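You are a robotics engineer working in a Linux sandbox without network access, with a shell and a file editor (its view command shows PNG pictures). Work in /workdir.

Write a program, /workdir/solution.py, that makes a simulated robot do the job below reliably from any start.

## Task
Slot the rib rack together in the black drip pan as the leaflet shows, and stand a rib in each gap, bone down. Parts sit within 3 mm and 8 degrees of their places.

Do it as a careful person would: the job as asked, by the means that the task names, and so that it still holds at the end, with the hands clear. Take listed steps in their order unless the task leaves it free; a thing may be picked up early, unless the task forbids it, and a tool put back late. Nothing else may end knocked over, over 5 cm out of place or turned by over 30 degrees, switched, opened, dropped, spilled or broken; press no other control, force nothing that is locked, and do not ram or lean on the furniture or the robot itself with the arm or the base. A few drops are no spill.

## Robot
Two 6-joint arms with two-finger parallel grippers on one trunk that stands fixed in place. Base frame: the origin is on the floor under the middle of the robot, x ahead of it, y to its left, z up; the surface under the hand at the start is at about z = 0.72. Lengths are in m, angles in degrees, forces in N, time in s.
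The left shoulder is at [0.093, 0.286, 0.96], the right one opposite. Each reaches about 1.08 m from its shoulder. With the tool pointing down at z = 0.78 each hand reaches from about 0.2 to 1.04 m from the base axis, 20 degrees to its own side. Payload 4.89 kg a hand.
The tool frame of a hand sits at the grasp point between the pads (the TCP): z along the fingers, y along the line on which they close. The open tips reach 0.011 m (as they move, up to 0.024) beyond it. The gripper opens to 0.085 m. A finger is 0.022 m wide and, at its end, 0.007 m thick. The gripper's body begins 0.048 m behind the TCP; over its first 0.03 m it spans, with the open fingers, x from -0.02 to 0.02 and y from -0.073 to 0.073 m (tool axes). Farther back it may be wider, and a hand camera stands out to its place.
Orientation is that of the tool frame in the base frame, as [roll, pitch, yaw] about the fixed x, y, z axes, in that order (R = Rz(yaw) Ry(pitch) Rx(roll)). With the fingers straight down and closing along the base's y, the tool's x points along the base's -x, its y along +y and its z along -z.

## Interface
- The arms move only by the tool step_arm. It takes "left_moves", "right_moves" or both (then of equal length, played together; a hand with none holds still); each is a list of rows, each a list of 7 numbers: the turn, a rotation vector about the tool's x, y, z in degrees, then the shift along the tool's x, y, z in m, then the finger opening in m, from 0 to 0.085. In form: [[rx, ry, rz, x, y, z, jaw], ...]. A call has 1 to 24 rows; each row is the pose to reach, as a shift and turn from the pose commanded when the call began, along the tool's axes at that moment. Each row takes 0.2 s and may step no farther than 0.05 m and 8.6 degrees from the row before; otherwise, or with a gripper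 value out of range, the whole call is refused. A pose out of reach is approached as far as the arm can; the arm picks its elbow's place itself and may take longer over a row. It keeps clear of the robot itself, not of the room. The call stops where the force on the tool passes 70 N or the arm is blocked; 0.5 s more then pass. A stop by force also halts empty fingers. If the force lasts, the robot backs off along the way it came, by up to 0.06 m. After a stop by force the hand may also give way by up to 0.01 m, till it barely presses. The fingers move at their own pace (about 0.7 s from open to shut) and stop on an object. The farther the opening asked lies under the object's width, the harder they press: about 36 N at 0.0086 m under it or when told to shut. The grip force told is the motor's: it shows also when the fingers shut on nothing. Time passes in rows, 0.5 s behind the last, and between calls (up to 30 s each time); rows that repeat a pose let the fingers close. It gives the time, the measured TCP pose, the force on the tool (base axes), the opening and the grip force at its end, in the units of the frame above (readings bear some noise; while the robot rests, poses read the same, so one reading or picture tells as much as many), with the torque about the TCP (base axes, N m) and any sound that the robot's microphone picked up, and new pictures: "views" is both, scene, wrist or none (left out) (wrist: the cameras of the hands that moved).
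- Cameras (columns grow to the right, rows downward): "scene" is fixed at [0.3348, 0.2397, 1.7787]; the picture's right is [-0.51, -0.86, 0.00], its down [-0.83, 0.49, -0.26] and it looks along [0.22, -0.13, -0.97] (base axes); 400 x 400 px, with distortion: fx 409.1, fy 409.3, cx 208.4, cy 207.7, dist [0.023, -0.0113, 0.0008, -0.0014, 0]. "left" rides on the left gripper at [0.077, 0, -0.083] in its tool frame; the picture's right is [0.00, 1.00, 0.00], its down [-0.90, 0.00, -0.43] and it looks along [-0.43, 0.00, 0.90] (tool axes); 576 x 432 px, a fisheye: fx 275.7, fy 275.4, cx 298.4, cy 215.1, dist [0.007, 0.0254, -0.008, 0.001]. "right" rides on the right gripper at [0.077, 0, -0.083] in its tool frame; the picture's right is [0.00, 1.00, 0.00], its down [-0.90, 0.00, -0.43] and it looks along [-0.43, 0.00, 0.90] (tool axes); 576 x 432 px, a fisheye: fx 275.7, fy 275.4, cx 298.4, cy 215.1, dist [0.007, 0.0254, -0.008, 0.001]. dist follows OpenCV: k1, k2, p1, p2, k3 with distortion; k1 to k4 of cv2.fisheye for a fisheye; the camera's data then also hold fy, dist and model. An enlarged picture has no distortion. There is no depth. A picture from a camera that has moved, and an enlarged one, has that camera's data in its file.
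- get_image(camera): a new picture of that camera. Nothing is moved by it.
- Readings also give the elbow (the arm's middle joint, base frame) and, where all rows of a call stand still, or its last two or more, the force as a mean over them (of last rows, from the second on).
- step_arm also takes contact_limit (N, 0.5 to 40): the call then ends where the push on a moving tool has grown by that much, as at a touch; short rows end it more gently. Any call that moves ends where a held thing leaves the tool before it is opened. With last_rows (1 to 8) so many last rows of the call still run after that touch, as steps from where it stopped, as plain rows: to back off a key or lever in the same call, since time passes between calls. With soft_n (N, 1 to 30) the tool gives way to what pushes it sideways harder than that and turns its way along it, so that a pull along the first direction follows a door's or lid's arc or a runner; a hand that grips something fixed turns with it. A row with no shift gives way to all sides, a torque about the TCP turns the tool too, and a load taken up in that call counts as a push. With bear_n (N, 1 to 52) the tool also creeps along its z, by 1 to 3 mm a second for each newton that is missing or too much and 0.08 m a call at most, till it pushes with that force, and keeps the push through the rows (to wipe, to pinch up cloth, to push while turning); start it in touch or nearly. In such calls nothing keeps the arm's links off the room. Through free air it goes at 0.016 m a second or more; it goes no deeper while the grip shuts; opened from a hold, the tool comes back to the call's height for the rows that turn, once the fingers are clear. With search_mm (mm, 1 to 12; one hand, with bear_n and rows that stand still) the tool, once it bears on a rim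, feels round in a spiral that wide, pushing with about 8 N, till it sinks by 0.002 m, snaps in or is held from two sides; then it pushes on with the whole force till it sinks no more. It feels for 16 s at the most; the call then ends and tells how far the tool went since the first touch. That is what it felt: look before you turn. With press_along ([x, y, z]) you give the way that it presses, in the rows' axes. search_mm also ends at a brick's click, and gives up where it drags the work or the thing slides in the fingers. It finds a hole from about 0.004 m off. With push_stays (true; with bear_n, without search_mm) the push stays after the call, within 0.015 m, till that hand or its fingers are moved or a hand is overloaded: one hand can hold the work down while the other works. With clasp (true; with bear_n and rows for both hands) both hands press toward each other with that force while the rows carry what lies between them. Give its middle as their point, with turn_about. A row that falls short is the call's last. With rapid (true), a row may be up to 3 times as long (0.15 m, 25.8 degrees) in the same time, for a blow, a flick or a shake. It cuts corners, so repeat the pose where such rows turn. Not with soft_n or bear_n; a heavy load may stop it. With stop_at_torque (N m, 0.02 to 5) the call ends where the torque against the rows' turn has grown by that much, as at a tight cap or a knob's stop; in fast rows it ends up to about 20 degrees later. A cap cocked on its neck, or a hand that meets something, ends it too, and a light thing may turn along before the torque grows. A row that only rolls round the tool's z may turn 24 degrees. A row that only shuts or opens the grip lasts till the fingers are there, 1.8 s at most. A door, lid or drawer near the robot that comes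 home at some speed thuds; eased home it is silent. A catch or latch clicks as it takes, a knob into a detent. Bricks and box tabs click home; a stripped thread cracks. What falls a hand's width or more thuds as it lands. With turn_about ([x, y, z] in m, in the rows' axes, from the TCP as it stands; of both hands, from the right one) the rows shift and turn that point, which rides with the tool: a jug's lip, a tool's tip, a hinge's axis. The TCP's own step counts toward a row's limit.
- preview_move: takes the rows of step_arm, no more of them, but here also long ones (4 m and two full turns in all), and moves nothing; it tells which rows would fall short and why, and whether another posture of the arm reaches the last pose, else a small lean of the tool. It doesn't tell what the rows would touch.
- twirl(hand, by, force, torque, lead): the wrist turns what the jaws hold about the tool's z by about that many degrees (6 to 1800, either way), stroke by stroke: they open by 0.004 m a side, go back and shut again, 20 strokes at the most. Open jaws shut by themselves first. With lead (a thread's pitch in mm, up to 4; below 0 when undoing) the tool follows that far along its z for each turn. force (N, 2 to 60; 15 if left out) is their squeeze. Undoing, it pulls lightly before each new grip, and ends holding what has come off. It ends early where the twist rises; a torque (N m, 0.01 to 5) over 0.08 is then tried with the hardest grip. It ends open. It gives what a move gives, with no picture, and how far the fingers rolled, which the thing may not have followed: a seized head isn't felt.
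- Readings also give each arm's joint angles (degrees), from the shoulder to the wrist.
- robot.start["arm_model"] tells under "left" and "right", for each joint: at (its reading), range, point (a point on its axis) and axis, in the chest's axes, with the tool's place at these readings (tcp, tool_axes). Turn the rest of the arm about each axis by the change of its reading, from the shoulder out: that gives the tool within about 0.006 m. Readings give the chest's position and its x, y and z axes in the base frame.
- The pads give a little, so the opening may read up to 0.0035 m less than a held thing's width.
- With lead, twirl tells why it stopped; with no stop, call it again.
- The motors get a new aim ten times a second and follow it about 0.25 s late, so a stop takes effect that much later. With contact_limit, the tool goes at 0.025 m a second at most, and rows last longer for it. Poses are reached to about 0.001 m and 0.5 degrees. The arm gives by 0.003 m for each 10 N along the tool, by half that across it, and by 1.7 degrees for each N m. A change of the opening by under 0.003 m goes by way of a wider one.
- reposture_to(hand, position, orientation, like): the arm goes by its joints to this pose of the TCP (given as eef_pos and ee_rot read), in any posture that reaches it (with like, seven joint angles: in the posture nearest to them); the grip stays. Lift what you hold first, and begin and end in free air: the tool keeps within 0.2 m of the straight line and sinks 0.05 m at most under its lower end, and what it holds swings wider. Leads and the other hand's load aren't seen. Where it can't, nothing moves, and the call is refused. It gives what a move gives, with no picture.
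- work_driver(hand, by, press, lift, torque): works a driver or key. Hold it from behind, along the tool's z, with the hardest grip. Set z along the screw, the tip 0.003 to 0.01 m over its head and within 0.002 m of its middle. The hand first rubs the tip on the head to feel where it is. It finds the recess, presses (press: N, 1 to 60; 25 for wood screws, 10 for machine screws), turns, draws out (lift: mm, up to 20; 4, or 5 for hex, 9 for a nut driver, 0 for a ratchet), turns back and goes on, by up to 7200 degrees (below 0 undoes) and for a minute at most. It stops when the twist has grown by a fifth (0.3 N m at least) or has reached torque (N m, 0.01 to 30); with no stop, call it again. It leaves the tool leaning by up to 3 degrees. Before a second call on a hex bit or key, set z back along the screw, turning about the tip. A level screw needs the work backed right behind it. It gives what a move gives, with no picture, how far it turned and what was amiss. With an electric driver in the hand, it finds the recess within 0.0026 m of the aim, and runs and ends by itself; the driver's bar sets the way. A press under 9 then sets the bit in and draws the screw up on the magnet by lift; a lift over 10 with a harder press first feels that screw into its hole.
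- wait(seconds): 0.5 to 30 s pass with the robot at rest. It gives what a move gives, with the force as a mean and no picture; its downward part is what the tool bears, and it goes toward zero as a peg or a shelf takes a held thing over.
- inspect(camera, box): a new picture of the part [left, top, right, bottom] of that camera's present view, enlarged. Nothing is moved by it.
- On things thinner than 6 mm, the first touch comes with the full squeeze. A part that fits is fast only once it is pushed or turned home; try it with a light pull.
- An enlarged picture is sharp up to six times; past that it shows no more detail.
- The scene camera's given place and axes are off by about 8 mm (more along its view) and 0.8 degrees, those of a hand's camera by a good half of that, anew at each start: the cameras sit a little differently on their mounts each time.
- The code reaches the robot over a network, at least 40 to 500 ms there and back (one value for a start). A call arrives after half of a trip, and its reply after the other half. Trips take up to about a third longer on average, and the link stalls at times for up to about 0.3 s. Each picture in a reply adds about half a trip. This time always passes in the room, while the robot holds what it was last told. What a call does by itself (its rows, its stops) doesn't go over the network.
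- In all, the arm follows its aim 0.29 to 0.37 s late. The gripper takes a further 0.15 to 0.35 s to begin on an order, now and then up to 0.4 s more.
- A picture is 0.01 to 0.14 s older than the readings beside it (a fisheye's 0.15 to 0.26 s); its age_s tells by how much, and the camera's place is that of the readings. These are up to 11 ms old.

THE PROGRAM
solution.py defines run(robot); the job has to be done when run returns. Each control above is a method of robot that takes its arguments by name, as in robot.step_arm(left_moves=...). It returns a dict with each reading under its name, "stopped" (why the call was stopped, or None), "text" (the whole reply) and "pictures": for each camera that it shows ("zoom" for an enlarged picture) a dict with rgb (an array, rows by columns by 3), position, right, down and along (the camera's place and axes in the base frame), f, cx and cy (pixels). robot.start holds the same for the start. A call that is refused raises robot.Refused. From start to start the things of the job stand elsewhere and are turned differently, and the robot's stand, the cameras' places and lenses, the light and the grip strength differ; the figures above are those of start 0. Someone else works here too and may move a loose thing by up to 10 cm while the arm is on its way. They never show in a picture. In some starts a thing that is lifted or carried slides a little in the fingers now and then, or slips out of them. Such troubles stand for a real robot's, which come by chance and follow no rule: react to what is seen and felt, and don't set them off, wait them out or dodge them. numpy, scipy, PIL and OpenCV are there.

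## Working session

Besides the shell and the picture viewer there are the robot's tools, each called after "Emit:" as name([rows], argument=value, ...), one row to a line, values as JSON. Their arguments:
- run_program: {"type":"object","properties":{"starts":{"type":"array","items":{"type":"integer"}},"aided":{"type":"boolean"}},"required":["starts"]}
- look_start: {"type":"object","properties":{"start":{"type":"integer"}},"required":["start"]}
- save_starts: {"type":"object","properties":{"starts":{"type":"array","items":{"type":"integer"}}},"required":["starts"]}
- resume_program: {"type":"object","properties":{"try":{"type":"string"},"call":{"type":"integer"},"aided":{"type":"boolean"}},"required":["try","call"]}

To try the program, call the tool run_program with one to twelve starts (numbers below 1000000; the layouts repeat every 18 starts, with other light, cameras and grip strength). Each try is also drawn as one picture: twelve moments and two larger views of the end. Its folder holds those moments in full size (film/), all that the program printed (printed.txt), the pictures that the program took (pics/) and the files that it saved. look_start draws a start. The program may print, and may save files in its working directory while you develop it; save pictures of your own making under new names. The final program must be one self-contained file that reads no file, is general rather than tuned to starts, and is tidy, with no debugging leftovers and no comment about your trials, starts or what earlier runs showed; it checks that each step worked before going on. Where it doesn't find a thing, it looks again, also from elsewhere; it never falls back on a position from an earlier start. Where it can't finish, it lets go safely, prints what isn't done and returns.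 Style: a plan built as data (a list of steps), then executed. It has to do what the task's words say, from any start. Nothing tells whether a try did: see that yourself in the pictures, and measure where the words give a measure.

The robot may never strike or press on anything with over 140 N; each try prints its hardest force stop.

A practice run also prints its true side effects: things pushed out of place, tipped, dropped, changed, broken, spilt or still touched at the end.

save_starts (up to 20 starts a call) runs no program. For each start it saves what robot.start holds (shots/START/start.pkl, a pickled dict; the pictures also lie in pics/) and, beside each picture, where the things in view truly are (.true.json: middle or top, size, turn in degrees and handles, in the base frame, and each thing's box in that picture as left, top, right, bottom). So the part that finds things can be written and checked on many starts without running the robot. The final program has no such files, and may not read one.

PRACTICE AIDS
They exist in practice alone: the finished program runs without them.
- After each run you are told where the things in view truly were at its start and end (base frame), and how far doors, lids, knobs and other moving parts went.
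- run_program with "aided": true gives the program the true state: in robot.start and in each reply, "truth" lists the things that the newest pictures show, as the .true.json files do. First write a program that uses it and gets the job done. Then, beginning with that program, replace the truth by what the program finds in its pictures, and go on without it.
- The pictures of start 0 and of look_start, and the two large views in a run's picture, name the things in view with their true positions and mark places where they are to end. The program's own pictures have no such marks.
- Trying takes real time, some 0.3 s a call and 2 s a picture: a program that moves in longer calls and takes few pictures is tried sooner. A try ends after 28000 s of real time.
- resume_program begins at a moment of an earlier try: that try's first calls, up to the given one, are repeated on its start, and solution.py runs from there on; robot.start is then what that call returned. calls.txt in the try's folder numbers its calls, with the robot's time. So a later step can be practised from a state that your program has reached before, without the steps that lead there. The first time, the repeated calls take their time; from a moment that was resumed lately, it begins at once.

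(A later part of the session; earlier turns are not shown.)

View /workdir/runs/039_start251/film.png

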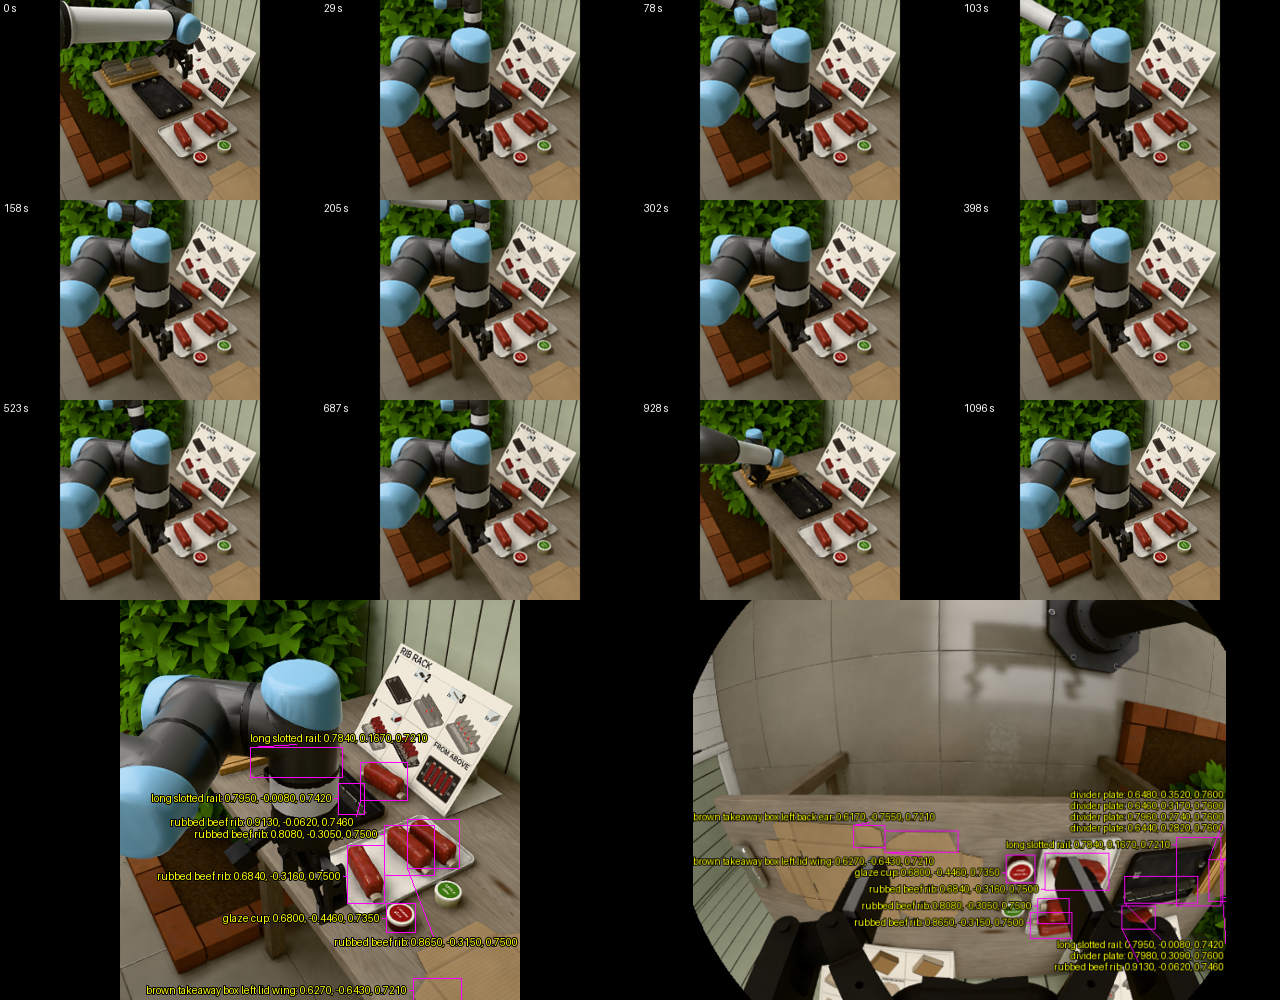

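View /tmp/m1.png

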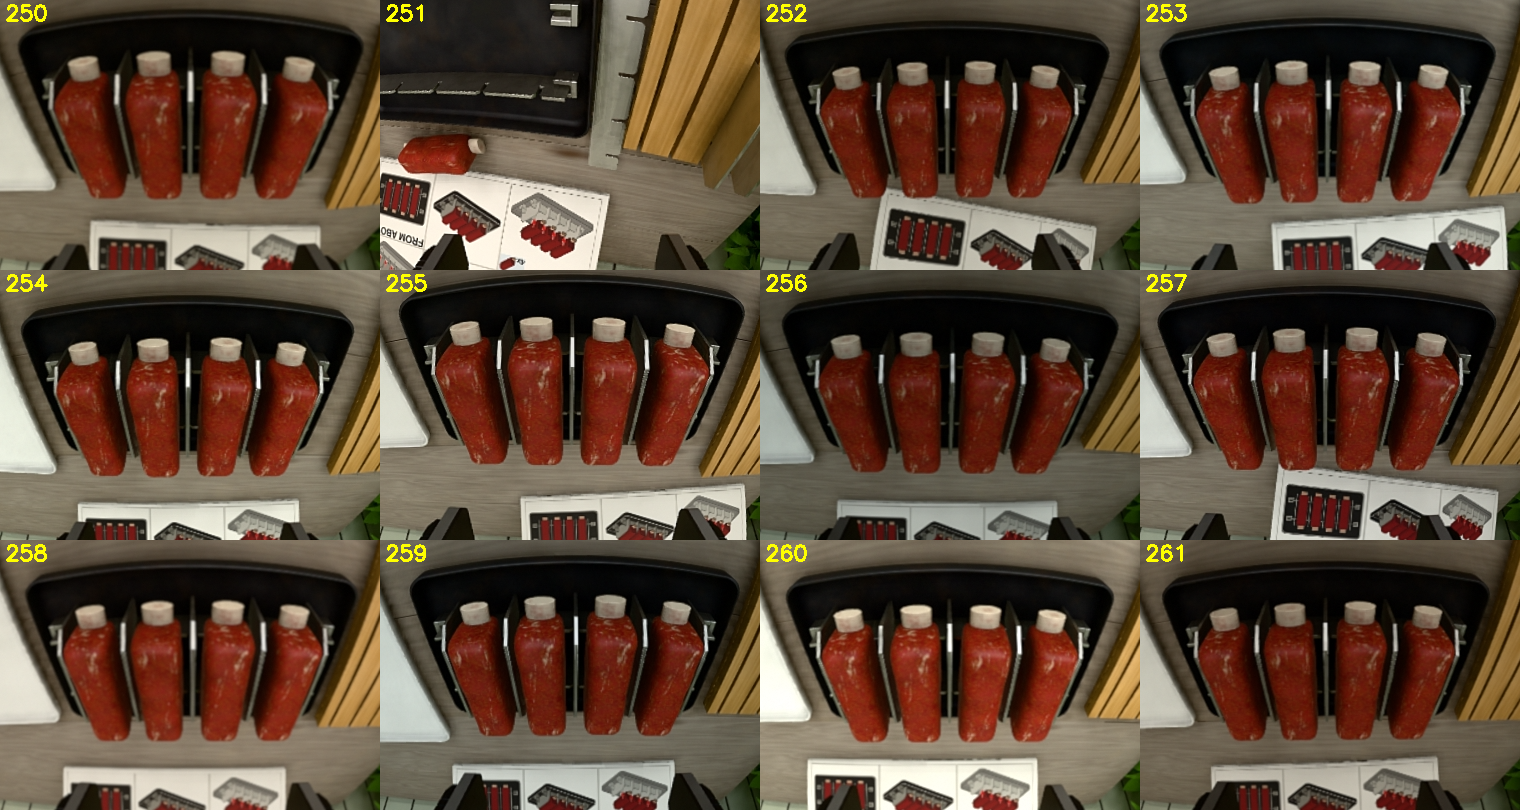

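```bash
cd /workdir; cat src/57_grips.py; sed -n 1,400p runs/039_start251/calls.txt | cut -c1-150 | sed -n 60,140p
```

```text
# ---------------------------------------------------------------- choosing a grip or a push

# The ways in which a part may be gripped, the plainest first: lean along and across it, place along it, depth, opening.
GRIPS = {
    "rail": ((0, 12, -12, 24), (0,), (0, 0.015, -0.015, 0.03, -0.03), (0.018, 0.014), (0.018,)),
    "divider": ((0, 15, 30, 38, 45), (0,), (0, -0.012, -0.024), (0.028, 0.022), (0.02,)),
    "rib": ((0, 15, -15, 28, -28), (0,), (0, 0.02, -0.02), (0.016, 0.013), (0.06, 0.052, 0.046, 0.043)),
    "placed rib": ((0, 15, -15, 28, -28), (0,), (0, 0.02, -0.02), (0.01,), (0.05, 0.046, 0.043)),
    "far rib": ((0, 15, -15, 28, -28), (0, 10, -10, 18, -18, 25, -25), (0, 0.02, -0.02), (0.032, 0.026),
                (0.07, 0.06, 0.052)),
    "stray rail": ((0, 15), (0,), (0, 0.022, -0.022, 0.036, -0.036, 0.05, -0.05), (0.018, 0.013), (0.018, 0.012)),
    "stray divider": ((0, 15, 30), (0,), (0, 0.022, -0.022, 0.034, -0.034), (0.028, 0.02, 0.015), (0.02, 0.014)),
    "stray rib": ((0, 15, -15, 28, -28, 38), (0,), (0, 0.022, -0.022), (0.016, 0.013), (0.066, 0.054, 0.044)),
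    "lying rail": ((0,), (0,), (0.028, -0.028, 0.04, -0.04, 0.014, -0.014, 0), (0,), (0.048, 0.043)),
    "lying divider": ((0,), (0,), (0.028, -0.028, 0.016, -0.016), (0,), (0.075, 0.071)),
    "lying rib": ((0, 15, 28), (0,), (0.028, -0.028, 0.04, -0.04), (0.026, 0.02), (0.076, 0.066, 0.06)),
}
# Where a part may pass from hand to hand: shift ahead of the pan's middle, shift to the left, yaw.
STATIONS = [(x, y, yaw) for yaw in (0, 35, -35) for x, y in ((0, 0), (-0.07, -0.05), (-0.07, -0.16), (-0.04, -0.26))]


@dataclass
class Grip:
    """`local` is the tool in the thing's frame, and `up` the way in that frame from which it comes.

    The open fingers come in `aside` of that place. `goal` is where the grip brings the thing, `reverse`
    says that it arrives end for end, and `then` is the grip with which the other hand takes it over there.
    """

    hand: Hand
    local: np.ndarray
    up: np.ndarray
    aside: float
    opening: float
    goal: np.ndarray
    reverse: bool
    cost: float
    then: "Grip" = None

    def tool(self, thing, short=0.0):
        return thing.pose @ moved(self.local, short * self.up + (0, self.aside, 0))


def grip_pose(size, pitch, roll, offset, depth):
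    """The tool in a thing's frame, with its lowest finger corner `depth` under the thing's top."""
    lean = downward(0, pitch, roll)
    tips = carry(lean, lattice((-0.011, 0.011), (-size[1] / 2, size[1] / 2), [tip_reach(size[1])]))
    return shift(offset - 0.012 * lean[0, 2], -0.012 * lean[1, 2], size[2] / 2 - depth - tips[:, 2].min()) @ lean


def lift_to_carry(thing):
    """How far a thing has to rise to pass over everything on the table."""
    return max(CARRY_FOOT - thing.place[2] + half_height(thing), 0.05)


def cheapest(plans):
    return min(filter(None, plans), key=lambda plan: plan.cost, default=None)


def squared(found, planned):
    """The planned hold of a thing, moved and leaned in the pads' plane to where the tool was found."""
    error = untwist(inverse(planned) @ found)
    return planned @ twist(error * [1, 0, 1, 0, 1, 0])


@dataclass
class Push:
    hand: Hand
    thing: Thing
    tool: np.ndarray
    stroke: np.ndarray
    cost: float = 0.0


class Planner(Watcher):
    """Chooses how to get hold of a part."""

    def allows(self, hand, tool):
        """Whether an arm can take a pose, clear of the shrub and with its wrist clear of all on the table."""
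        _, joint, side, stretch = hand.limb(tool)
        if stretch > hand.STRETCH or joint[2] < TABLE + 0.105 or self.room(hand, tool) <= 0:
            return False
        wrist = joint - np.outer((0, 0.067, 0.134), side)
        return joint[2] > CARRY_FOOT + 0.07 or all(box_distance(wrist, thing).min() > 0.08 for thing in self.things())

    def choose_grip(self, thing, goal, others, ways, side=0, hands=None, end=0):
        """The plainest grip with which one arm can take the thing and bring it to the goal, or None.

        `side` turns the grip about the thing's length, for a thing that does not stand the right way up;
        the sign of `end` asks for a hold toward that end of the goal.
        """
        ways, face = GRIPS[ways], turn("x", side)
        size = thing.size[[0, 2, 1]] if side % 180 else thing.size
        options = sorted(((pitch / 25) ** 2 + 0.1 * (pitch < 0) + abs(roll) / 7 + abs(abs(offset) - ways[2][0]) / 0.015
                          + (ways[3][0] - depth) / 0.006 + (ways[4][0] - opening) / 0.012,
                          pitch, roll, offset, depth, opening)
                         for pitch, roll, offset, depth, opening in product(*ways))
        rises, best = (lift_to_carry(thing), lift_to_carry(thing.at(goal))), None
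        # A thing that is nearly at its goal is approached from there, where its neighbours leave most room.
        miss = carry(inverse(thing.pose), goal[:3, 3])
        aside = np.clip(miss[1], -0.002, 0.002) if np.linalg.norm(miss) < 0.008 else 0.0
        for (cost, *shape, opening), half_turn in product(options, (0, 180)):
            if best and cost >= best.cost:
                break
            local = face @ turn("z", half_turn) @ grip_pose(size, *shape)
            take, gap = thing.pose @ shift(y=aside) @ local, None
            for hand, reverse in product(hands or self.hands.values(), (False, True)):
                put = goal @ turn("z", 180 * reverse) @ local
                poses = [take, put, raised(take, rises[0]), raised(put, rises[1])]
                yaws = np.abs([heading(take), heading(put)])
                if (yaws.max() > (150 if side else 125) or max(take[2, 2], put[2, 2]) > -0.5
                        or end * carry(inverse(goal), put[:3, 3])[0] < -0.001
                        or not all(self.allows(hand, pose) for pose in poses)):
                    continue
                if gap is None:
                    way_in = sweep(take, 0.03 * (thing.pose @ face)[:3, 2])
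                    gap = clearance(way_in, opening, others, 0.007 * (size[2] < 0.01))
                least = min(gap, clearance([put], round(size[1] + 0.004, 4), others) + 0.003)
                room = min(self.room(hand, pose) for pose in poses)
                total = (cost + max(0.02 - room, 0) / 0.015 + max(0.004 - least, 0) / 0.001 + yaws.sum() / 400
                         + 0.3 * hand.parked)
                if least > 0 and (best is None or total < best.cost):
                    best = Grip(hand, local, face[:3, 2], aside, opening, goal, reverse, total)
        return best

    def choose_turn(self, thing, goal, others, side):
        """The grips with which a thing on its side is stood up: it passes from hand to hand, leaning halfway."""
        def crowd(station):
            below = np.array([*station[:2, 3], TABLE + 0.05])
            return sum(box_distance(below, other) < 0.06 for other in others if other.kind in ("rib", "divider"))

        best = None
        stations = [shift(*(self.pan.place[:2] + (x, y)), CARRY_FOOT + 0.04) @ turn("z", yaw) for x, y, yaw in STATIONS]
        # A rib is not passed on over the rack or other ribs if there is room elsewhere.
        for number, level in enumerate(sorted(stations, key=crowd) if thing.kind == "rib" else stations):
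            if best and best.cost < 4 + 0.3 * number:
                break
            for giver, end in product(self.hands.values(), (-1, 1)):
                station = level @ turn("x", 45 * giver.outward)
                grip = self.choose_grip(thing, station, others, "lying " + thing.kind, side, [giver], end)
                if grip:
                    tool = station @ turn("z", 180 * grip.reverse) @ grip.local
                    body = Thing("gripper", tool @ shift(z=FINGER_TIP - SIZE["gripper"][2] / 2))
                    grip.then = self.choose_grip(thing.at(station), goal, [body, *others], "stray " + thing.kind,
                                                 0, [self.other(giver)])
                if grip and grip.then:
                    grip.cost += grip.then.cost + 0.3 * number
                    best = cheapest([best, grip])
        return best

    def plan_grip(self, thing, goal, others=None):
        """The best way to bring a part to its goal however it lies, or None."""
        others = self.things(but=thing) if others is None else others
        if thing.fumbles > 1:
            return None
        if tilt(thing.pose) < 5 and thing not in self.strays:
            return self.choose_grip(thing, goal, others, thing.kind)
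        direct = tilt(thing.pose) < 58 and self.choose_grip(thing, goal, others, "stray " + thing.kind)
        return direct or cheapest(self.choose_turn(thing, goal, others, side) for side in (90, -90)
                                  if tilt(thing.pose @ turn("x", side)) < 50)

    def choose_push(self, thing, others, way, spots):
        """The plainest pose from which a shut hand can push the thing this way at one of the spots, or None."""
        ahead, bearing = unit(way), np.degrees(np.arctan2(way[1], way[0]))
        for pitch, gap, spot, yaw in product((0, -28, 28, -38, 38, -48, 48), (0.02, 0.03), spots,
                                             (90, -90, 0, 180, 65, -65, 115, -115, 45, -45, 135, -135)):
            tip = spot - gap * ahead + (0.011 * abs(np.sin(np.radians(pitch))) - 0.002) * UP
            tool = shift(*tip) @ downward(bearing + yaw, pitch) @ shift(z=-FINGER_TIP)
            stroke = way + (gap - 0.01) * ahead
            poses = [raised(pose, rise) for pose in (tool, moved(tool, stroke)) for rise in (0, 0.08)]
            hands = [hand for hand in self.hands.values() if all(self.allows(hand, pose) for pose in poses)]
            if (hands and abs(heading(tool)) < 150
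                    and clearance(sweep(raised(tool, 0.005), 0.045 * UP), 0, [thing, *others]) > 0.003
                    and clearance(sweep(raised(tool, 0.005), stroke), 0, others) > 0.003):
                return Push(max(hands, key=lambda hand: self.room(hand, tool)), thing, tool, stroke)
        return None

    def slides_freely(self, thing, others, way):
        """Whether a thing can slide this way without running into another or toward the table's edges."""
        path = np.array([body_points(thing.at(pose)) for pose in sweep(thing.pose, way)])
        gaps = [box_distance(path, other).min(axis=1) for other in others if box_distance(thing.place, other) < 0.3]
        before, after = (np.abs(place - self.pan.place) - (0.14, 0.3, 1) for place in (thing.place, thing.place + way))
        return (all(gap.min() > min(gap[0], 0.004) - 0.003 for gap in gaps)
                and (after <= np.maximum(before, 0) + 0.005).all())

    def plan_push(self, thing, goal):
        """The push after which a part is easiest to grip; failing that, one that makes it lie differently."""
        others, half, best = self.things(but=thing), thing.size / 2, None
        axes = [0] + [axis for axis in (1, 2) if abs(thing.pose[2, axis]) < 0.5 and half[axis] > 0.01]
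        for distance, axis, sign in product((0.025, 0.04, 0.06, 0.1, 0.15, 0.18), axes, (1, -1)):
            way = distance * unit(sign * thing.pose[:3, axis] * [1, 1, 0])
            if best and best.cost < distance / 0.06 or not self.slides_freely(thing, others, way):
                continue
            asides = np.outer((0, 0.02, -0.02), (1, 0, 0)) if axis else np.outer((0, -0.4, -0.7), (0, 0, half[2]))
            push = self.choose_push(thing, others, way, carry(thing.pose, asides - sign * half * np.eye(3)[axis]))
            if push:
                after = thing.at(moved(thing.pose, way))
                on_stand = [(np.abs(carry(inverse(self.stand.pose), place)[:2]) < self.stand.size[:2] / 2 - 0.015).all()
                            for place in (thing.place, after.place)]
                grip = on_stand[0] == on_stand[1] and self.plan_grip(after, goal, others)
                push.cost = grip.cost + distance / 0.06 if grip else 30 + abs(distance - 0.06)
                best = cheapest([best, push])
        return best
60 113.8 s step_arm
61 113.9 s get_image
62 118.1 s step_arm
63 118.2 s get_image
64 122.7 s step_arm
65 122.9 s get_image
66 126.6 s step_arm
67 126.8 s get_image
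68 158.1 s step_arm
69 158.3 s get_image
70 160.2 s step_arm
71 160.3 s get_image
72 162.1 s step_arm
73 162.3 s get_image
74 163.4 s step_arm
75 165.6 s step_arm
76 167.0 s step_arm
77 168.2 s step_arm
78 169.6 s step_arm
79 173.5 s step_arm
80 173.7 s get_image
81 174.8 s step_arm
82 176.0 s step_arm
83 177.6 s step_arm
84 180.1 s step_arm
85 181.9 s step_arm
86 183.3 s step_arm
87 185.1 s step_arm
88 188.4 s step_arm
89 189.8 s step_arm
90 205.2 s step_arm
91 206.3 s step_arm
92 209.1 s step_arm
93 210.3 s step_arm
94 211.3 s step_arm
95 212.7 s step_arm
96 216.7 s step_arm
97 216.9 s get_image
98 220.2 s step_arm
99 220.4 s get_image
100 223.6 s step_arm
101 223.8 s get_image
102 227.7 s step_arm
103 227.9 s get_image
104 230.2 s step_arm
105 230.3 s get_image
106 233.0 s step_arm
107 233.2 s get_image
108 235.9 s step_arm
109 236.1 s get_image
110 238.4 s step_arm
111 238.6 s get_image
112 241.2 s step_arm
113 241.4 s get_image
114 244.5 s step_arm
115 244.7 s get_image
116 249.2 s step_arm
117 249.3 s get_image
118 252.4 s step_arm
119 252.6 s get_image
120 285.1 s step_arm
121 290.1 s step_arm
122 291.2 s step_arm
123 294.0 s step_arm
124 295.3 s step_arm
125 296.3 s step_arm
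126 297.7 s step_arm
127 302.5 s step_arm
128 306.7 s step_arm
129 306.9 s get_image
130 310.2 s step_arm
131 310.4 s get_image
132 312.5 s step_arm
133 312.7 s get_image
134 318.2 s step_arm
135 318.4 s get_image
136 320.7 s step_arm
137 320.9 s get_image
138 323.6 s step_arm
139 323.8 s get_image
140 326.6 s step_arm
```

```bash
cd /workdir; python3 dev/build.py spy; cat src/55_looking.py; cat src/45_fallen.py
```

```text
2173 lines
# ---------------------------------------------------------------- looking round

# Each hand's first views: the spot (ahead, outward), its distance, and the hand's yaw, pitch and roll.
SURVEY = ((-0.02, 0.02, 0.33, 0, 0, 0), (0.03, 0.09, 0.25, -80, 0, 0), (0.08, 0.04, 0.38, -35, 30, 0),
          (-0.08, -0.06, 0.25, 0, 0, 24), (0.0, -0.08, 0.38, 70, 0, 0), (-0.04, 0.1, 0.28, 10, 10, -22))
# The leans from which a spot is studied, three at a time.
GLANCES = ((0, 0, 0), (0, 28, 14), (0, 8, -22), (50, 10, 0), (-50, 10, 0), (0, 30, -12), (20, 0, 20), (0, 18, 0),
           (-30, 0, -14))
# Spots around the pan from which the whole table is seen.
SPOTS = ((0.0, -0.28), (0.16, -0.25), (0.12, 0.0), (-0.12, -0.05), (0.0, 0.22))


def gaps():
    return [step for step in PLAN if step.part == "rib"]


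class Watcher(Mover):
    """Knows where the things are: the plates in the stand (`stock`), fitted (`rack`) or elsewhere (`strays`)."""

    def __init__(self, robot):
        super().__init__(robot)
        self.first_views = [hand.view(robot.start, side) for side, hand in self.hands.items()]
        self.pan = self.stand = None
        self.pan_dragged, self.vain_searches = False, 0
        self.stock, self.strays, self.ribs, self.rack = [], [], [], []

    def seat(self, step):
        height = SEAT_FOOT[step.part] + (SIZE[step.part][2] - SIZE["pan"][2]) / 2
        return self.pan.pose @ shift(step.across, step.along, height) @ turn("z", 90 * (step.part == "rail"))

    def things(self, but=None):
        fitted = [Thing(step.part, self.seat(step)) for step in self.rack]
        known = [*pan_pieces(self.pan), self.stand, self.leaflet, *self.stock, *self.strays, *self.ribs, *fitted]
        return [thing for thing in known if thing and thing is not but]

    def covers(self, but=None):
        """The things that may hide another's outline."""
        loads = [Thing(hand.load.kind, hand.measured @ inverse(hand.held)) for hand in self.hands.values() if hand.load]
        return [thing for thing in self.things(but) + loads if thing.kind in ("rail", "divider", "rib")]

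    def in_the_way(self, thing):
        """Whether a loose part lies where the rack belongs."""
        return box_distance(body_points(thing), Thing("rack", self.pan.pose)).min() < 0

    def study(self, point, round_number=0, distance=0.26, hand=None):
        """Three views of a spot; each round takes them from other sides."""
        hand = hand or self.nearer_hand(point)
        first = 3 * (round_number % 3)
        return [self.view_from(hand, np.array(point), distance, *lean) for lean in GLANCES[first:first + 3]]

    def survey(self, _step):
        self.pan, score = find_pan(self.first_views)
        for y in (-0.1, -0.3, 0.05):
            if score < 0.35:
                self.pan, score = find_pan(self.study((0.68, y, TABLE), 0, 0.4, self.hands["right"]))
        if score < 0.35:
            raise Trouble("the pan is not to be seen")
        self.shrub = self.pan.place[:2] + SHRUB_CORNER
        views = []
        for nearer in (0.0, 0.04):
            for side, middle in (("right", -0.14), ("left", 0.02)):
                hand = self.hands[side]
                for ahead, out, distance, yaw, pitch, roll in SURVEY:
                    spot = self.pan.place + (ahead - nearer, middle + out * hand.outward, 0)
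                    views.append(self.view_from(hand, spot, distance + nearer, yaw * hand.outward, pitch, roll))
            marks = calibrate(views)
            if len(marks) > 400:
                break
        else:
            raise Trouble("the cameras do not agree with each other")
        self.leaflet, rough = find_leaflet(marks, self.pan), self.pan
        self.locate_pan(views)
        if apart(rough.pose, self.pan.pose)[0] < 0.025:
            self.shrub = self.pan.place[:2] + SHRUB_CORNER
        self.ribs = self.ribs_seen(views, self.pan.place + (0.03, -0.08, 0), (0.3, 0.45))
        self.stand = find_stand(views[-6:], self.pan.place + (0, 0.25, 0))[0]
        self.locate_plates(0)

    def locate_pan(self, views, hand=None):
        for round_number in range(4):
            if round_number or not views:
                views = self.study(self.pan.place, round_number, 0.33, hand)
            pan, score = find_pan(views)
            pan.pose, share, count = fit_pan(pan, views, self.covers())
            if score > 0.3 and share > 0.68 - 0.03 * round_number and count > 100:
                for rib in filter(self.in_the_way, self.ribs):
                    rib.pose = pan.pose @ inverse(self.pan.pose) @ rib.pose
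                self.pan, self.pan_dragged = pan, False
                return
        raise Trouble("the pan is not to be seen")

    def check_pan(self, view):
        """Follows the pan if it has crept, and finds it anew if it has been moved."""
        pose, share, count = refine_pan(self.pan, [view], [self.stand, *self.covers()])
        if share > 0.68 and count > 50 and apart(self.pan.pose, pose)[0] < 0.002:
            self.pan.pose = between(self.pan.pose, pose, 0.4 * share ** 2)
        else:
            self.locate_pan([], view.hand)

    def locate_plates(self, round_number):
        hand = self.nearer_hand(self.stand.place)
        yaw, pitch, roll = GLANCES[round_number % len(GLANCES)]
        views = [self.view_from(hand, carry(self.stand.pose, spot), 0.25, yaw, pitch + more, roll)
                 for spot, more in (((-0.02, -0.04, 0.02), 0), ((0.03, 0.04, 0.03), 20), ((-0.04, 0.05, 0.03), 0))]
        # A plate that lies on the stand hides its edge, so its last known place counts for something.
        pose, share, _ = refine_stand(self.stand, views, self.strays)
        fits = [(Thing("stand", pose), share + 0.1), find_stand(views, self.stand.place)]
        kinds = [kind for kind in CHAMFER if self.wanted(kind)]
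        finds = [(find_plates(views, stand, kinds, self.stock), stand, share) for stand, share in fits if share > 0.3]
        self.stock, self.stand, _ = max(finds, key=lambda find: 0.15 * len(find[0]) + find[2],
                                        default=([], self.stand, 0))
        self.strays = [plate for plate in self.strays if not overlaps(plate, self.stock)]

    def wanted(self, kind):
        """How many plates of a kind are still to be fitted."""
        return sum(step.part == kind and step not in self.rack for step in PLAN)

    def missing(self, kind):
        """How many plates of a kind are not accounted for."""
        return self.wanted(kind) - sum(plate.kind == kind for plate in self.stock + self.strays)

    def face(self, plate):
        """Three views of a plate from the side to which its upper face is turned."""
        ahead, left, _ = np.degrees(np.arcsin(plate.pose[:3, 1])) * np.sign(plate.pose[2, 1])
        pitch, roll, hand = np.clip(-ahead, 0, 20), np.clip(-left, -22, 22), self.nearer_hand(plate.place)
        return [self.view_from(hand, plate.place, 0.23, 0, pitch + more, roll + aside)
                for more, aside in ((-10, 10), (12, 0), (-10, -10))]

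    def locate_strays(self, kind, point):
        """Finds the missing plates that lie around a point. A doubtful find has to show in new views as well."""
        point = np.array([point[0], point[1], TABLE + 0.03])
        views = self.study(point, self.vain_searches, 0.28) + self.study(point, self.vain_searches + 1, 0.28)
        while self.missing(kind) > 0:
            things = self.things()
            plate, score = find_fallen(kind, views, point, things)
            if 0.34 < score < 0.52:
                facing = self.face(plate)
                plate, _ = rate_fallen(plate, facing + best_views(views, plate.place, 4), things)
                score = rate_fallen(plate, facing, things)[1] + 0.1
                views = views + facing
            if score < 0.52:
                return
            self.strays.append(bedded(settle_lean(plate, views, things), things))

    def gather(self, kind, near):
        """Looks for the plates of a kind till all are accounted for: in the stand, near a point, then everywhere."""
        spots = [near, self.stand.place, self.pan.place, *(self.pan.place + (*spot, 0) for spot in SPOTS)]
        for round_number, spot in enumerate(spots):
            if round_number < 3:
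                self.locate_plates(round_number)
            if self.missing(kind) > 0:
                if round_number == 0:
                    with suppress(Trouble):
                        self.locate_pan([])
                self.locate_strays(kind, spot)
            if self.missing(kind) <= 0:
                return
        self.vain_searches += 1

    def ribs_seen(self, views, centre, half=(0.2, 0.2)):
        """The ribs that these views show around a centre, but for those printed on the leaflet."""
        found = find_ribs(views, centre, half, [thing for thing in self.covers() if thing.kind != "rib"], self.ribs)
        return [rib for rib in found if not self.leaflet or box_distance(rib.place, self.leaflet) > 0.012]

    def locate_ribs(self, point, round_number=0):
        """Finds anew the ribs that lie around a point; one that has toppled is also seen from its end and its side."""
        views = self.study((point[0], point[1], TABLE + 0.04), round_number)
        found = self.ribs_seen(views, point)
        toppled = [rib for rib in found if tilt(rib.pose) > 15 or rib.place[2] > TABLE + 0.08]
        for rib, (aside, pitch) in product(toppled[:2], ((0, 35), (90, 20))):
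            yaw = (heading(levelled(rib.pose)) + aside + 90) % 180 - 90
            views.append(self.view_from(self.nearer_hand(rib.place), rib.place, 0.25, yaw, pitch))
        if toppled:
            found = self.ribs_seen(views, point)
        kept = [rib for rib in self.ribs if np.abs(rib.place - point)[:2].max() > 0.13
                or self.in_the_way(rib) and tilt(rib.pose) < 5 and looks_meaty(rib, views)]
        self.ribs = found + [rib for rib in kept if clear_of(rib, found)]

    def gather_ribs(self, near, first_round=0):
        """Looks for the ribs till all are accounted for: near a point from all sides, then everywhere."""
        spots = [near, near, *(self.pan.place + (*spot, 0) for spot in SPOTS)]
        for round_number, spot in enumerate(spots, first_round):
            self.locate_ribs(spot, round_number)
            if len(self.ribs) >= len(gaps()):
                return

    def confirm(self, thing, views):
        """Fits a thing where it is thought to be. Returns how far off that was, or None if it is not there."""
        stands, seen = tilt(thing.pose) < 15, False
        if thing.kind == "rib":
            pose, share, count = refine_rib(thing, views, self.covers(thing))
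            seen = share > (0.62 if stands else 0.45) and count > 30
        elif not stands:
            pose, share = refine_fallen(thing, views, self.things(thing), LEVEL)
            seen = share > 0.38
        if not seen and thing.kind != "rib" and tilt(thing.pose) < 60:
            pose, share = refine_plate(thing, views, 0.03 if stands else 0.005)
            seen = share > 0.45
        if not seen:
            return None
        off, thing.pose = apart(thing.pose, pose)[0], pose
        return off
# ---------------------------------------------------------------- plates that have fallen

def plate_corners(kind):
    half, _, top = np.array(SIZE[kind]) / 2
    cut = CHAMFER[kind]
    one_end = np.array([(half, 0, -top), (half, 0, top - cut - 1e-4), (half - cut, 0, top)])
    return np.vstack([one_end, one_end[::-1] * [-1, 1, 1]])


@cache
def plate_lines(kind, spacing):
    """Points and directions on a plate's long sides, its ends and its slots, and last on its bare face."""
    ring, (length, _, height) = plate_corners(kind), SIZE[kind]
    slots, mouth = (SLOTS, height / 2) if kind == "rail" else (RAILS, -height / 2)
    walls = [lattice(np.r_[slots - 0.002, slots + 0.002], [0], [mouth - np.sign(mouth) * depth])
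             for depth in (0.004, 0.012)]
    face = lattice(length * np.linspace(-0.36, 0.36, 8), [0], mouth * np.linspace(-0.7, 0.1, 4))
    sides = [along_lines(ring[[k]], ring[[(k + 1) % 6]], spacing * length / 0.09) for k in (2, 5)]
    ends = [along_lines(ring[k:k + 2], ring[k + 1:k + 3], spacing * height / 0.06) for k in (0, 3)]
    return [*sides, *ends, along_lines(*walls, spacing), (face, np.resize(np.eye(3)[[0, 2, 0]], face.shape))]


def placed(lines, poses):
    """A model's points and directions in the room, for each of its poses."""
    turned = poses[:, :3, :3].transpose(0, 2, 1)
    return lines[0] @ turned + poses[:, None, :3, 3], lines[1] @ turned


def edge_share(points, directions, views, covers=(), normals=None):
    """For each row of points, how much of it lies on edges in the pictures that show its face."""
    total, count = 0.4, 1.0
    for view in views:
        strength, weight = view.edges(points, directions)
        weight = weight * ~hidden(view, points.reshape(-1, 3), covers).reshape(weight.shape)
        if normals is not None:
            weight = weight * ramp(np.abs((unit(view.eye - points) * normals[:, None]).sum(axis=-1)), 0.1, 0.4)
        total, count = total + (strength * weight).mean(axis=-1), count + weight.mean(axis=-1)
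    return total / count


def outline_scores(kind, poses, views, covers=(), spacing=0.009):
    """For each pose of a plate, how well all parts of its outline lie on edges while none crosses its face."""
    *parts, face = (edge_share(*placed(lines, poses), views, covers, poses[:, :3, 1] if number > 1 else None)
                    for number, lines in enumerate(plate_lines(kind, spacing)))
    return np.prod(parts, axis=0) ** (1 / len(parts)) - 0.5 * face


def straight_edges(view, centre, half):
    """The long straight edges of a picture, each as two points on a level plane."""
    cell = 0.0008
    xs, ys = (c + np.arange(-half, half, cell) for c in centre[:2])
    grid = np.stack([*np.meshgrid(xs, ys), np.full((len(ys), len(xs)), TABLE + 0.05)], axis=-1)
    ends = [np.zeros((0, 2, 2))]
    for channel in np.moveaxis(view.sample(view.shade, grid), 2, 0)[::2]:
        found = cv2.createLineSegmentDetector(scale=0.6).detect(np.uint8(np.clip(105 * channel - 337, 0, 255)))[0]
        ends += [] if found is None else [found.reshape(-1, 2, 2)]
    ends = grid[0, 0] + cell * np.pad(np.vstack(ends), [(0, 0), (0, 0), (0, 1)])
    long = np.linalg.norm(ends[:, 1] - ends[:, 0], axis=1) > 0.035
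    return ends[long & (view.sample(view.open_area, ends.mean(axis=1)) > 0.5)]


def level_lines(views, centre, half):
    """The nearly level lines in the room on which edges of several pictures agree, the clearest first."""
    edges = [straight_edges(view, centre, half) for view in views]
    found, sources = [np.zeros((0, 2, 3))], []
    for i, j in combinations(range(len(views)), 2):
        eye, rays, theirs = views[i].eye, edges[i] - views[i].eye, edges[j] - views[j].eye
        normals = unit(np.cross(theirs[:, 0], theirs[:, 1]))
        with np.errstate(all="ignore"):
            depths = (normals @ (views[j].eye - eye))[:, None, None] / np.einsum("nk,mek->nme", normals, rays)
            lines = eye + rays * depths[..., None]
            likely = ((np.abs(lines[..., 2] - TABLE - 0.055) < 0.06).all(axis=-1)
                      & (np.abs(unit(lines[..., 1, :] - lines[..., 0, :])[..., 2]) < 0.35)
                      & (np.linalg.norm(lines.mean(axis=2) - edges[j].mean(axis=1)[:, None], axis=-1) < 0.09))
        found.append(lines[likely])
        sources += [{(j, n), (i, m)} for n, m in np.argwhere(likely)]
    lines = np.vstack(found)
    spans = lines[:, 1:] - lines[:, :1]
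    scores = edge_share(lines[:, :1] + np.linspace(0, 1, 10)[:, None] * spans, unit(spans), views)
    scores -= 0.3 * np.abs(unit(spans)[:, 0, 2])
    kept, used = np.zeros((0, 2, 3)), set()
    for k in np.argsort(-scores)[:(scores > 0.4).sum()]:
        if not used & sources[k]:
            used |= sources[k]
            aside = np.linalg.norm(np.cross(lines[k] - kept[:, :1], unit(kept[:, 1:] - kept[:, :1])), axis=-1)
            between_middles = np.linalg.norm((lines[k] - kept).mean(axis=1), axis=1)
            if not ((aside.max(axis=1) < 0.003) & (between_middles < 0.03)).any():
                kept = np.vstack([kept, lines[None, k]])
    return kept[:200]


def refine_fallen(plate, views, covers, freedom):
    """Fits a plate to its whole outline. Returns its pose and how well that outline shows."""
    body = np.vstack([plate_corners(plate.kind) + (0, side, 0) for side in (-0.0012, 0.0012)])

    def response(view, rows, scale):
        return np.linalg.norm(step_across(pixel_values(view.shade, rows)), axis=-1) / 0.3

    pose = fit_outline(plate, views, lambda view, pose: silhouette(view, pose, body, 0.003), response, freedom,
                       (0.004, 0.0025, 0.0015), covers)[0]
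    return pose, outline_scores(plate.kind, pose[None], views, covers, 0.004)[0]


def settle_lean(plate, views, covers):
    """The plate with its lean put right: by its outline if only its upper edge was fitted, and flat if nearly so."""
    if tilt(plate.pose) < 15:
        top, rolls = shift(z=plate.size[2] / 2), np.arange(-32, 33, 4)
        poses = np.array([plate.pose @ top @ turn("x", roll) @ inverse(top) for roll in rolls])
        return plate.at(poses[(outline_scores(plate.kind, poses, views, covers, 0.004) + 0.1 * (rolls == 0)).argmax()])
    if abs(tilt(plate.pose) - 90) > 8:
        return plate
    flat = plate.at(plate.pose @ turn("x", np.degrees(np.arctan(plate.pose[2, 2] / plate.pose[2, 1]))))
    return plate.at(refine_fallen(flat, views, covers, np.multiply(FREE, (1, 1, 1, 0, 1, 1)))[0])


def bedded(plate, things):
    """A flat plate, lowered onto what bears it if it seems to hover just over that."""
    points = carry(plate.pose, plate.size * lattice(np.linspace(-0.36, 0.36, 15), [0], (-0.3, 0, 0.3)))
    gap = min(points[:, 2].min() - TABLE, *(box_distance(points, thing).min() for thing in things)) - plate.size[1] / 2
    return plate.at(raised(plate.pose, -gap)) if abs(tilt(plate.pose) - 90) < 8 and 0 < gap < 0.003 else plate


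def plates_along(kind, line, views):
    """The likeliest poses of a plate that has a long side on this line, with rough scores."""
    length, _, height = SIZE[kind]
    way, play = unit(line[1] - line[0]), max(length - np.linalg.norm(line[1] - line[0]), 0) / 2 + 0.006
    axis = (shift(*line.mean(axis=0)) @ turn("z", np.degrees(np.arctan2(way[1], way[0])))
            @ turn("y", -np.degrees(np.arcsin(way[2]))))
    slides = np.array([shift(along) for along in np.arange(-play, play, 0.002)])
    guesses = []
    for side in (1, -1):
        poses = np.array([axis @ turn("x", roll) @ shift(z=-side * height / 2) for roll in range(-112, 113, 4)])
        poses = poses[(poses[:, 2, 3] - np.abs(poses[:, 2, 2]) * height / 2 > TABLE - 0.004) & (poses[:, 2, 2] < 0.96)]
        if len(poses):
            far_side = edge_share(*placed(plate_lines(kind, 0.012)[side > 0], poses), views)
            for pose in poses[np.argsort(-far_side)[:3]]:
                scores = outline_scores(kind, pose @ slides, views, spacing=0.014)
                guesses.append((scores.max(), pose @ slides[scores.argmax()]))
    if line[:, 2].min() > TABLE + height:
        rounds = (((1, 0.003, 5), (2, 0.006, 5), (5, 0.02, 3)), ((0, play, len(slides)),),
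                  ((1, 0.001, 3), (2, 0.003, 5), (4, 0.03, 3), (5, 0.01, 3)))
        pose, score = search_pose(axis @ shift(z=-height / 2),
                                  lambda poses: edge_scores(kind, poses, views, spacing=0.005), rounds)
        guesses.append((score - 0.28, pose))
    return guesses


def same_place(a, b):
    along, across, over = np.abs(carry(inverse(a), b[:3, 3]))
    return along < 0.015 and across < 0.005 and over < 0.008 and a[:3, 2] @ b[:3, 2] > 0.95


def overlaps(plate, others):
    """Whether a good part of a plate lies where other plates are."""
    return sum((box_distance(body_points(plate), other) < 0.003).mean() for other in others) > 0.6


def rate_fallen(plate, views, covers):
    """A plate fitted by its outline, and its score; if it stands, by its upper edge, which is more easily mistaken."""
    stands = tilt(plate.pose) < 15
    pose, score = refine_plate(plate, views) if stands else refine_fallen(plate, views, covers, FREE)
    return plate.at(pose), score - 0.28 * stands


def find_fallen(kind, views, centre, covers):
    """The plate that shows most clearly near a centre apart from the known things, however it lies, and its score."""
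    plates = [thing for thing in covers if thing.kind in CHAMFER]
    guesses = [guess for line in level_lines(views, centre, 0.18)
               if all(box_distance(line, plate).max() > 0.003 for plate in plates)
               for guess in plates_along(kind, line, views)]
    tried = []
    for _, guess in sorted(guesses, key=lambda guess: -guess[0]):
        if len(tried) < 20 and not any(same_place(guess, other) for other in tried):
            tried.append(guess)
    fits = [rate_fallen(Thing(kind, guess), views, covers) for guess in tried]
    return max((fit for fit in fits if not overlaps(fit[0], plates)), key=lambda fit: fit[1], default=(None, 0.0))
```

Emit:
run_program(starts=[251], aided=true)

```text
start 251: the program ran to its end; ended at 581 s after 330 calls; force stops 0; side effects: none; picture: runs/040_start251/film.png
truly, at the start (base frame, m): long slotted rail middle [0.716, 0.207, 0.746], turned -3.0 degrees; long slotted rail middle [0.718, 0.242, 0.746], turned -3.0 degrees; divider plate middle [0.644, 0.281, 0.76], turned -3.0 degrees; divider plate middle [0.795, 0.272, 0.76], turned -3.0 degrees; divider plate middle [0.646, 0.316, 0.76], turned -3.0 degrees; divider plate middle [0.798, 0.307, 0.76], turned -3.0 degrees; divider plate middle [0.648, 0.351, 0.76], turned -3.0 degrees; rubbed beef rib middle [0.684, -0.316, 0.75], turned -101.0 degrees; rubbed beef rib middle [0.913, -0.062, 0.746], turned 101.0 degrees; rubbed beef rib middle [0.808, -0.305, 0.75], turned -88.0 degrees; rubbed beef rib middle [0.865, -0.315, 0.75], turned 95.0 degrees; white rib tray middle [0.773, -0.306, 0.727], turned -89.0 degrees; glaze cup middle [0.68, -0.446, 0.735], turned -90.0 degrees; grooved plate stand middle [0.72, 0.277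, 0.73], turned -93.0 degrees; slaw cup middle [0.8, -0.446, 0.735], turned -90.0 degrees; black drip pan middle [0.76, -0.007, 0.732], turned -90.0 degrees
truly, at the end (base frame, m): long slotted rail middle [0.794, -0.007, 0.742], turned -90.0 degrees; long slotted rail middle [0.724, -0.007, 0.742], turned 90.0 degrees; divider plate middle [0.759, -0.116, 0.762], turned 0.0 degrees; divider plate middle [0.759, -0.061, 0.762], turned 0.0 degrees; divider plate middle [0.759, -0.006, 0.762], turned 0.0 degrees; divider plate middle [0.76, 0.104, 0.762], turned 0.0 degrees; divider plate middle [0.759, 0.049, 0.762], turned 0.0 degrees; rubbed beef rib middle [0.76, 0.076, 0.786], turned 180.0 degrees; rubbed beef rib middle [0.759, -0.089, 0.786], turned 180.0 degrees; rubbed beef rib middle [0.759, -0.035, 0.786], turned 0.0 degrees; rubbed beef rib middle [0.76, 0.02, 0.786], turned -1.0 degrees; brown takeaway box left lid wing middle [0.627, -0.643, 0.721], turned to 0.0 degrees (shut 90.0, open 0.0); glaze cup middle [0.68, -0.446, 0.735], turned -90.0 degrees; brown takeaway box left back ear middle [0.617, -0.755, 0.721], turned to 0.0 degrees (shut 90.0, open 0.0)
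truly, parts that move: brown takeaway box lid flap turns from 90 (shut) to 0 (open) degrees: 0 at the start, 0 to 0 on the way, 0 at the end; brown takeaway box left lid wing turns from 90 (shut) to 0 (open) degrees: 0 at the start, 0 to 0 on the way, 0 at the end; brown takeaway box left back ear turns from 90 (shut) to 0 (open) degrees: 0 at the start, 0 to 0 on the way, 0 at the end; brown takeaway box lid turns from 90 (shut) to 0 (open) degrees: 0 at the start, 0 to 0 on the way, 0 at the end; brown takeaway box right lid wing turns from 90 (shut) to 0 (open) degrees: 0 at the start, 0 to 0 on the way, 0 at the end
```

```bash
cd /workdir; cat dev/mont.py | head -30; ls runs/039_start251/pics | grep png | tr '\n' ' '; awk '{printf "%s:%s%s ", $1,$2,($4=="get_image"?"p":"")}' runs/039_start251/calls.txt | head -c 5000
```

```text
import sys
from PIL import Image
out=sys.argv[1]; cols=int(sys.argv[2]); fs=sys.argv[3:]
ims=[]
for f in fs:
    rot=f.endswith(':r')
    im=Image.open(f[:-2] if rot else f).convert('RGB')
    ims.append(im.rotate(180) if rot else im)
w=max(i.width for i in ims); h=max(i.height for i in ims)
W=Image.new('RGB',(w*cols,h*((len(ims)+cols-1)//cols)))
for k,i in enumerate(ims): W.paste(i,((k%cols)*w,(k//cols)*h))
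W.save(out)
000_left.png 000_right.png 000_scene.png 003_right.png 006_right.png 008_right.png 011_right.png 013_right.png 016_right.png 020_left.png 022_left.png 025_left.png 027_left.png 030_left.png 032_left.png 035_left.png 037_left.png 040_left.png 042_left.png 045_left.png 047_left.png 056_left.png 058_left.png 061_left.png 063_left.png 066_left.png 068_left.png 071_left.png 073_left.png 075_left.png 078_left.png 080_left.png 083_left.png 086_left.png 088_left.png 090_left.png 098_left.png 119_left.png 121_left.png 123_left.png 125_left.png 128_left.png 130_left.png 132_left.png 134_left.png 136_left.png 139_left.png 141_left.png 143_left.png 155_left.png 157_left.png 159_left.png 161_left.png 164_left.png 166_left.png 168_left.png 170_left.png 172_left.png 174_left.png 177_left.png 179_left.png 191_left.png 193_left.png 195_left.png 197_left.png 199_left.png 201_left.png 203_left.png 206_left.png 208_left.png 210_left.png 212_left.png 214_left.png 225_left.png 228_left.png 230_left.png 232_left.png 234_left.png 236_left.png 238_left.png 240_left.png 242_left.png 244_left.png 247_left.png 249_left.png 260_left.png 262_left.png 264_left.png 267_left.png 269_left.png 271_left.png 273_left.png 275_left.png 277_left.png 279_left.png 281_left.png 283_left.png 294_left.png 296_left.png 298_left.png 301_left.png 303_left.png 305_left.png 307_left.png 309_left.png 311_left.png 313_left.png 315_left.png 317_left.png 326_left.png 328_left.png 330_left.png 332_left.png 334_left.png 336_left.png 338_left.png 340_left.png 342_left.png 345_left.png 347_left.png 349_left.png 360_left.png 362_left.png 364_left.png 366_left.png 368_left.png 370_left.png 372_left.png 374_left.png 376_left.png 379_left.png 381_left.png 383_left.png 394_left.png 396_left.png 398_left.png 400_left.png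 402_left.png 404_left.png 406_left.png 408_left.png 410_left.png 412_left.png 414_left.png 417_left.png 428_left.png 430_left.png 432_left.png 434_left.png 436_left.png 438_left.png 440_left.png 442_left.png 444_left.png 446_left.png 448_left.png 450_left.png 1:2.0 2:3.8 3:3.9p 4:7.8 5:8.0p 6:11.1 7:11.3p 8:14.2 9:14.3p 10:18.0 11:18.2p 12:21.7 13:21.9p 14:25.3 15:29.4 16:29.6p 17:33.5 18:33.7p 19:36.7 20:36.9p 21:40.0 22:40.2p 23:43.9 24:44.1p 25:47.3 26:47.6p 27:65.9 28:66.1p 29:69.4 30:69.6p 31:72.7 32:72.9p 33:76.2 34:76.4p 35:78.3 36:78.7p 37:80.4 38:80.6p 39:81.7 40:83.9 41:85.5 42:86.6 43:88.0 44:89.4 45:89.6p 46:92.9 47:93.1p 48:96.2 49:96.4p 50:100.3 51:100.5p 52:102.8 53:102.9p 54:105.6 55:105.8p 56:108.4 57:108.6p 58:110.9 59:111.1p 60:113.8 61:113.9p 62:118.1 63:118.2p 64:122.7 65:122.9p 66:126.6 67:126.8p 68:158.1 69:158.3p 70:160.2 71:160.3p 72:162.1 73:162.3p 74:163.4 75:165.6 76:167.0 77:168.2 78:169.6 79:173.5 80:173.7p 81:174.8 82:176.0 83:177.6 84:180.1 85:181.9 86:183.3 87:185.1 88:188.4 89:189.8 90:205.2 91:206.3 92:209.1 93:210.3 94:211.3 95:212.7 96:216.7 97:216.9p 98:220.2 99:220.4p 100:223.6 101:223.8p 102:227.7 103:227.9p 104:230.2 105:230.3p 106:233.0 107:233.2p 108:235.9 109:236.1p 110:238.4 111:238.6p 112:241.2 113:241.4p 114:244.5 115:244.7p 116:249.2 117:249.3p 118:252.4 119:252.6p 120:285.1 121:290.1 122:291.2 123:294.0 124:295.3 125:296.3 126:297.7 127:302.5 128:306.7 129:306.9p 130:310.2 131:310.4p 132:312.5 133:312.7p 134:318.2 135:318.4p 136:320.7 137:320.9p 138:323.6 139:323.8p 140:326.6 141:326.8p 142:329.0 143:329.2p 144:331.9 145:332.1p 146:335.2 147:335.4p 148:339.9 149:340.0p 150:343.7 151:343.9p 152:376.8 153:381.8 154:382.9 155:385.5 156:386.9 157:387.9 158:389.4 159:394.1 160:398.4 161:398.5p 162:401.9 163:402.0p 164:404.1 165:404.3p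 166:409.7 167:409.9p 168:412.2 169:412.4p 170:415.1 171:415.3p 172:417.9 173:418.1p 174:420.4 175:420.5p 176:423.2 177:423.4p 178:426.5 179:426.7p 180:431.2 181:431.4p 182:435.1 183:435.2p 184:468.1 185:473.1 186:474.3 187:476.8 188:478.2 189:479.2 190:480.6 191:485.4 192:489.6 193:489.8p 194:493.1 195:493.3p 196:495.3 197:495.5p 198:501.1 199:501.3p 200:503.7 201:503.9p 202:506.6 203:506.8p 204:509.6 205:509.8p 206:512.1 207:512.2p 208:514.9 209:515.1p 210:518.2 211:518.4p 212:522.9 213:523.0p 214:526.8 215:526.9p 216:559.8 217:564.8 218:566.0 219:568.5 220:570.3 221:571.3 222:572.7 223:577.5 224:581.7 225:581.9p 226:585.2 227:585.4p 228:587.4 229:587.6p 230:593.4 231:593.6p 232:595.9 233:596.1p 234:598.8 235:599.0p 236:601.8 237:601.9p 238:604.2 239:604.4p 240:607.1 241:607.3p 242:610.4 243:610.5p 244:615.0 245:615.2p 246:618.9 247:619.0p 248:652.0 249:657.0 250:658.2 251:660.8 252:664.4 253:665.4 254:666.8 255:671.7 256:675.9 257:676.1p 258:679.5 259:679.6p 260:681.7 261:681.9p 262:687.2 263:687.4p 264:689.7 265:689.9p 266:692.5 267:692.7p 268:695.5 269:695.7p 270:698.0 271:698.1p 272:700.8 273:701.0p 274:704.1 275:704.3p 276:708.8 277:709.0p 278:712.6 279:712.8p 280:747.9 281:749.1 282:751.7 283:753.4 284:754.4 285:755.8 286:759.7 287:759.9p 288:763.3 289:763.5p 290:765.5 291:765.7p 292:771.2 293:771.4p 294:773.6 295:773.8p 296:776.5 297:776.7p 298:779.3 299:779.4p 300:781.7 301:781.9p 302:784.6 303:784.8p 304:788.9 305:789.0p 306:793.5 307:793.7p 308:797.4 309:797.6p 310:830.2 311:835.4 312:836.6 313:839.2 314:841.0 315:842.0 316:843.4 317:848.2 318:852.4 319:852.5p 320:855.8 321:856.0p 322:858.1 323:858.3p 324:863.5 325:863.6p 326:865.9 327:866.1p 328:868.8 329:869.0p 330:871.7 331:871.9p 332:874.1 333:874.3p 334:877.0 335:877.2p 336:880.3 337:880.4p 338:884.9 339:885.1p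 340:888.8 341:889.0p 342:919.3 343:924.5 344:925.6 345:928.2 346:931.0 347:932.0 348:933.4 349:938.4 350:942.6 351:942.7p 352:946.0 353:946.2p 354:948.3 355:948.5p 356:953.5 357:953.7p 358:956.0 359:956.2p 360:958.9 361:959.1p 362:961.7 363:961.9p 364:964.2 365:964.4p 366:967.1 367:967.2p 368:970.3 369:970.5p 370:975.0 371:975.2p 372:978.9 373:979.1p 374:1013.4 375:1018.6 376:1019.7 377:1022.5 378:1024.4 379:1025.4 380:1026.8 381:1031.6 382:1035.8 383:1035.9p 384:1039.2 385:1039.4p 386:1041.5 387:1041.7p 388:1047.0 389:1047.2p 390:1049.5 391:1049.7p 392:1052.3 393:1052.5p 394:1055.1 395:1055.3p 396:1057.6 397:1057.8p 398:1060.4 399:1060.6p 400:1063.7 401:1063.9p 402:1068.4 403:1068.6p 404:1072.3 405:1072.5p 406:1089.3 407:1093.5 408:1095.5 
```

```bash
cd /workdir/runs/039_start251/pics; python3 /workdir/dev/mont.py /tmp/m2.png 3 056_left.png 071_left.png 090_left.png 128_left.png 164_left.png 199_left.png 234_left.png 303_left.png 440_left.png
```

```text
(no output)
```

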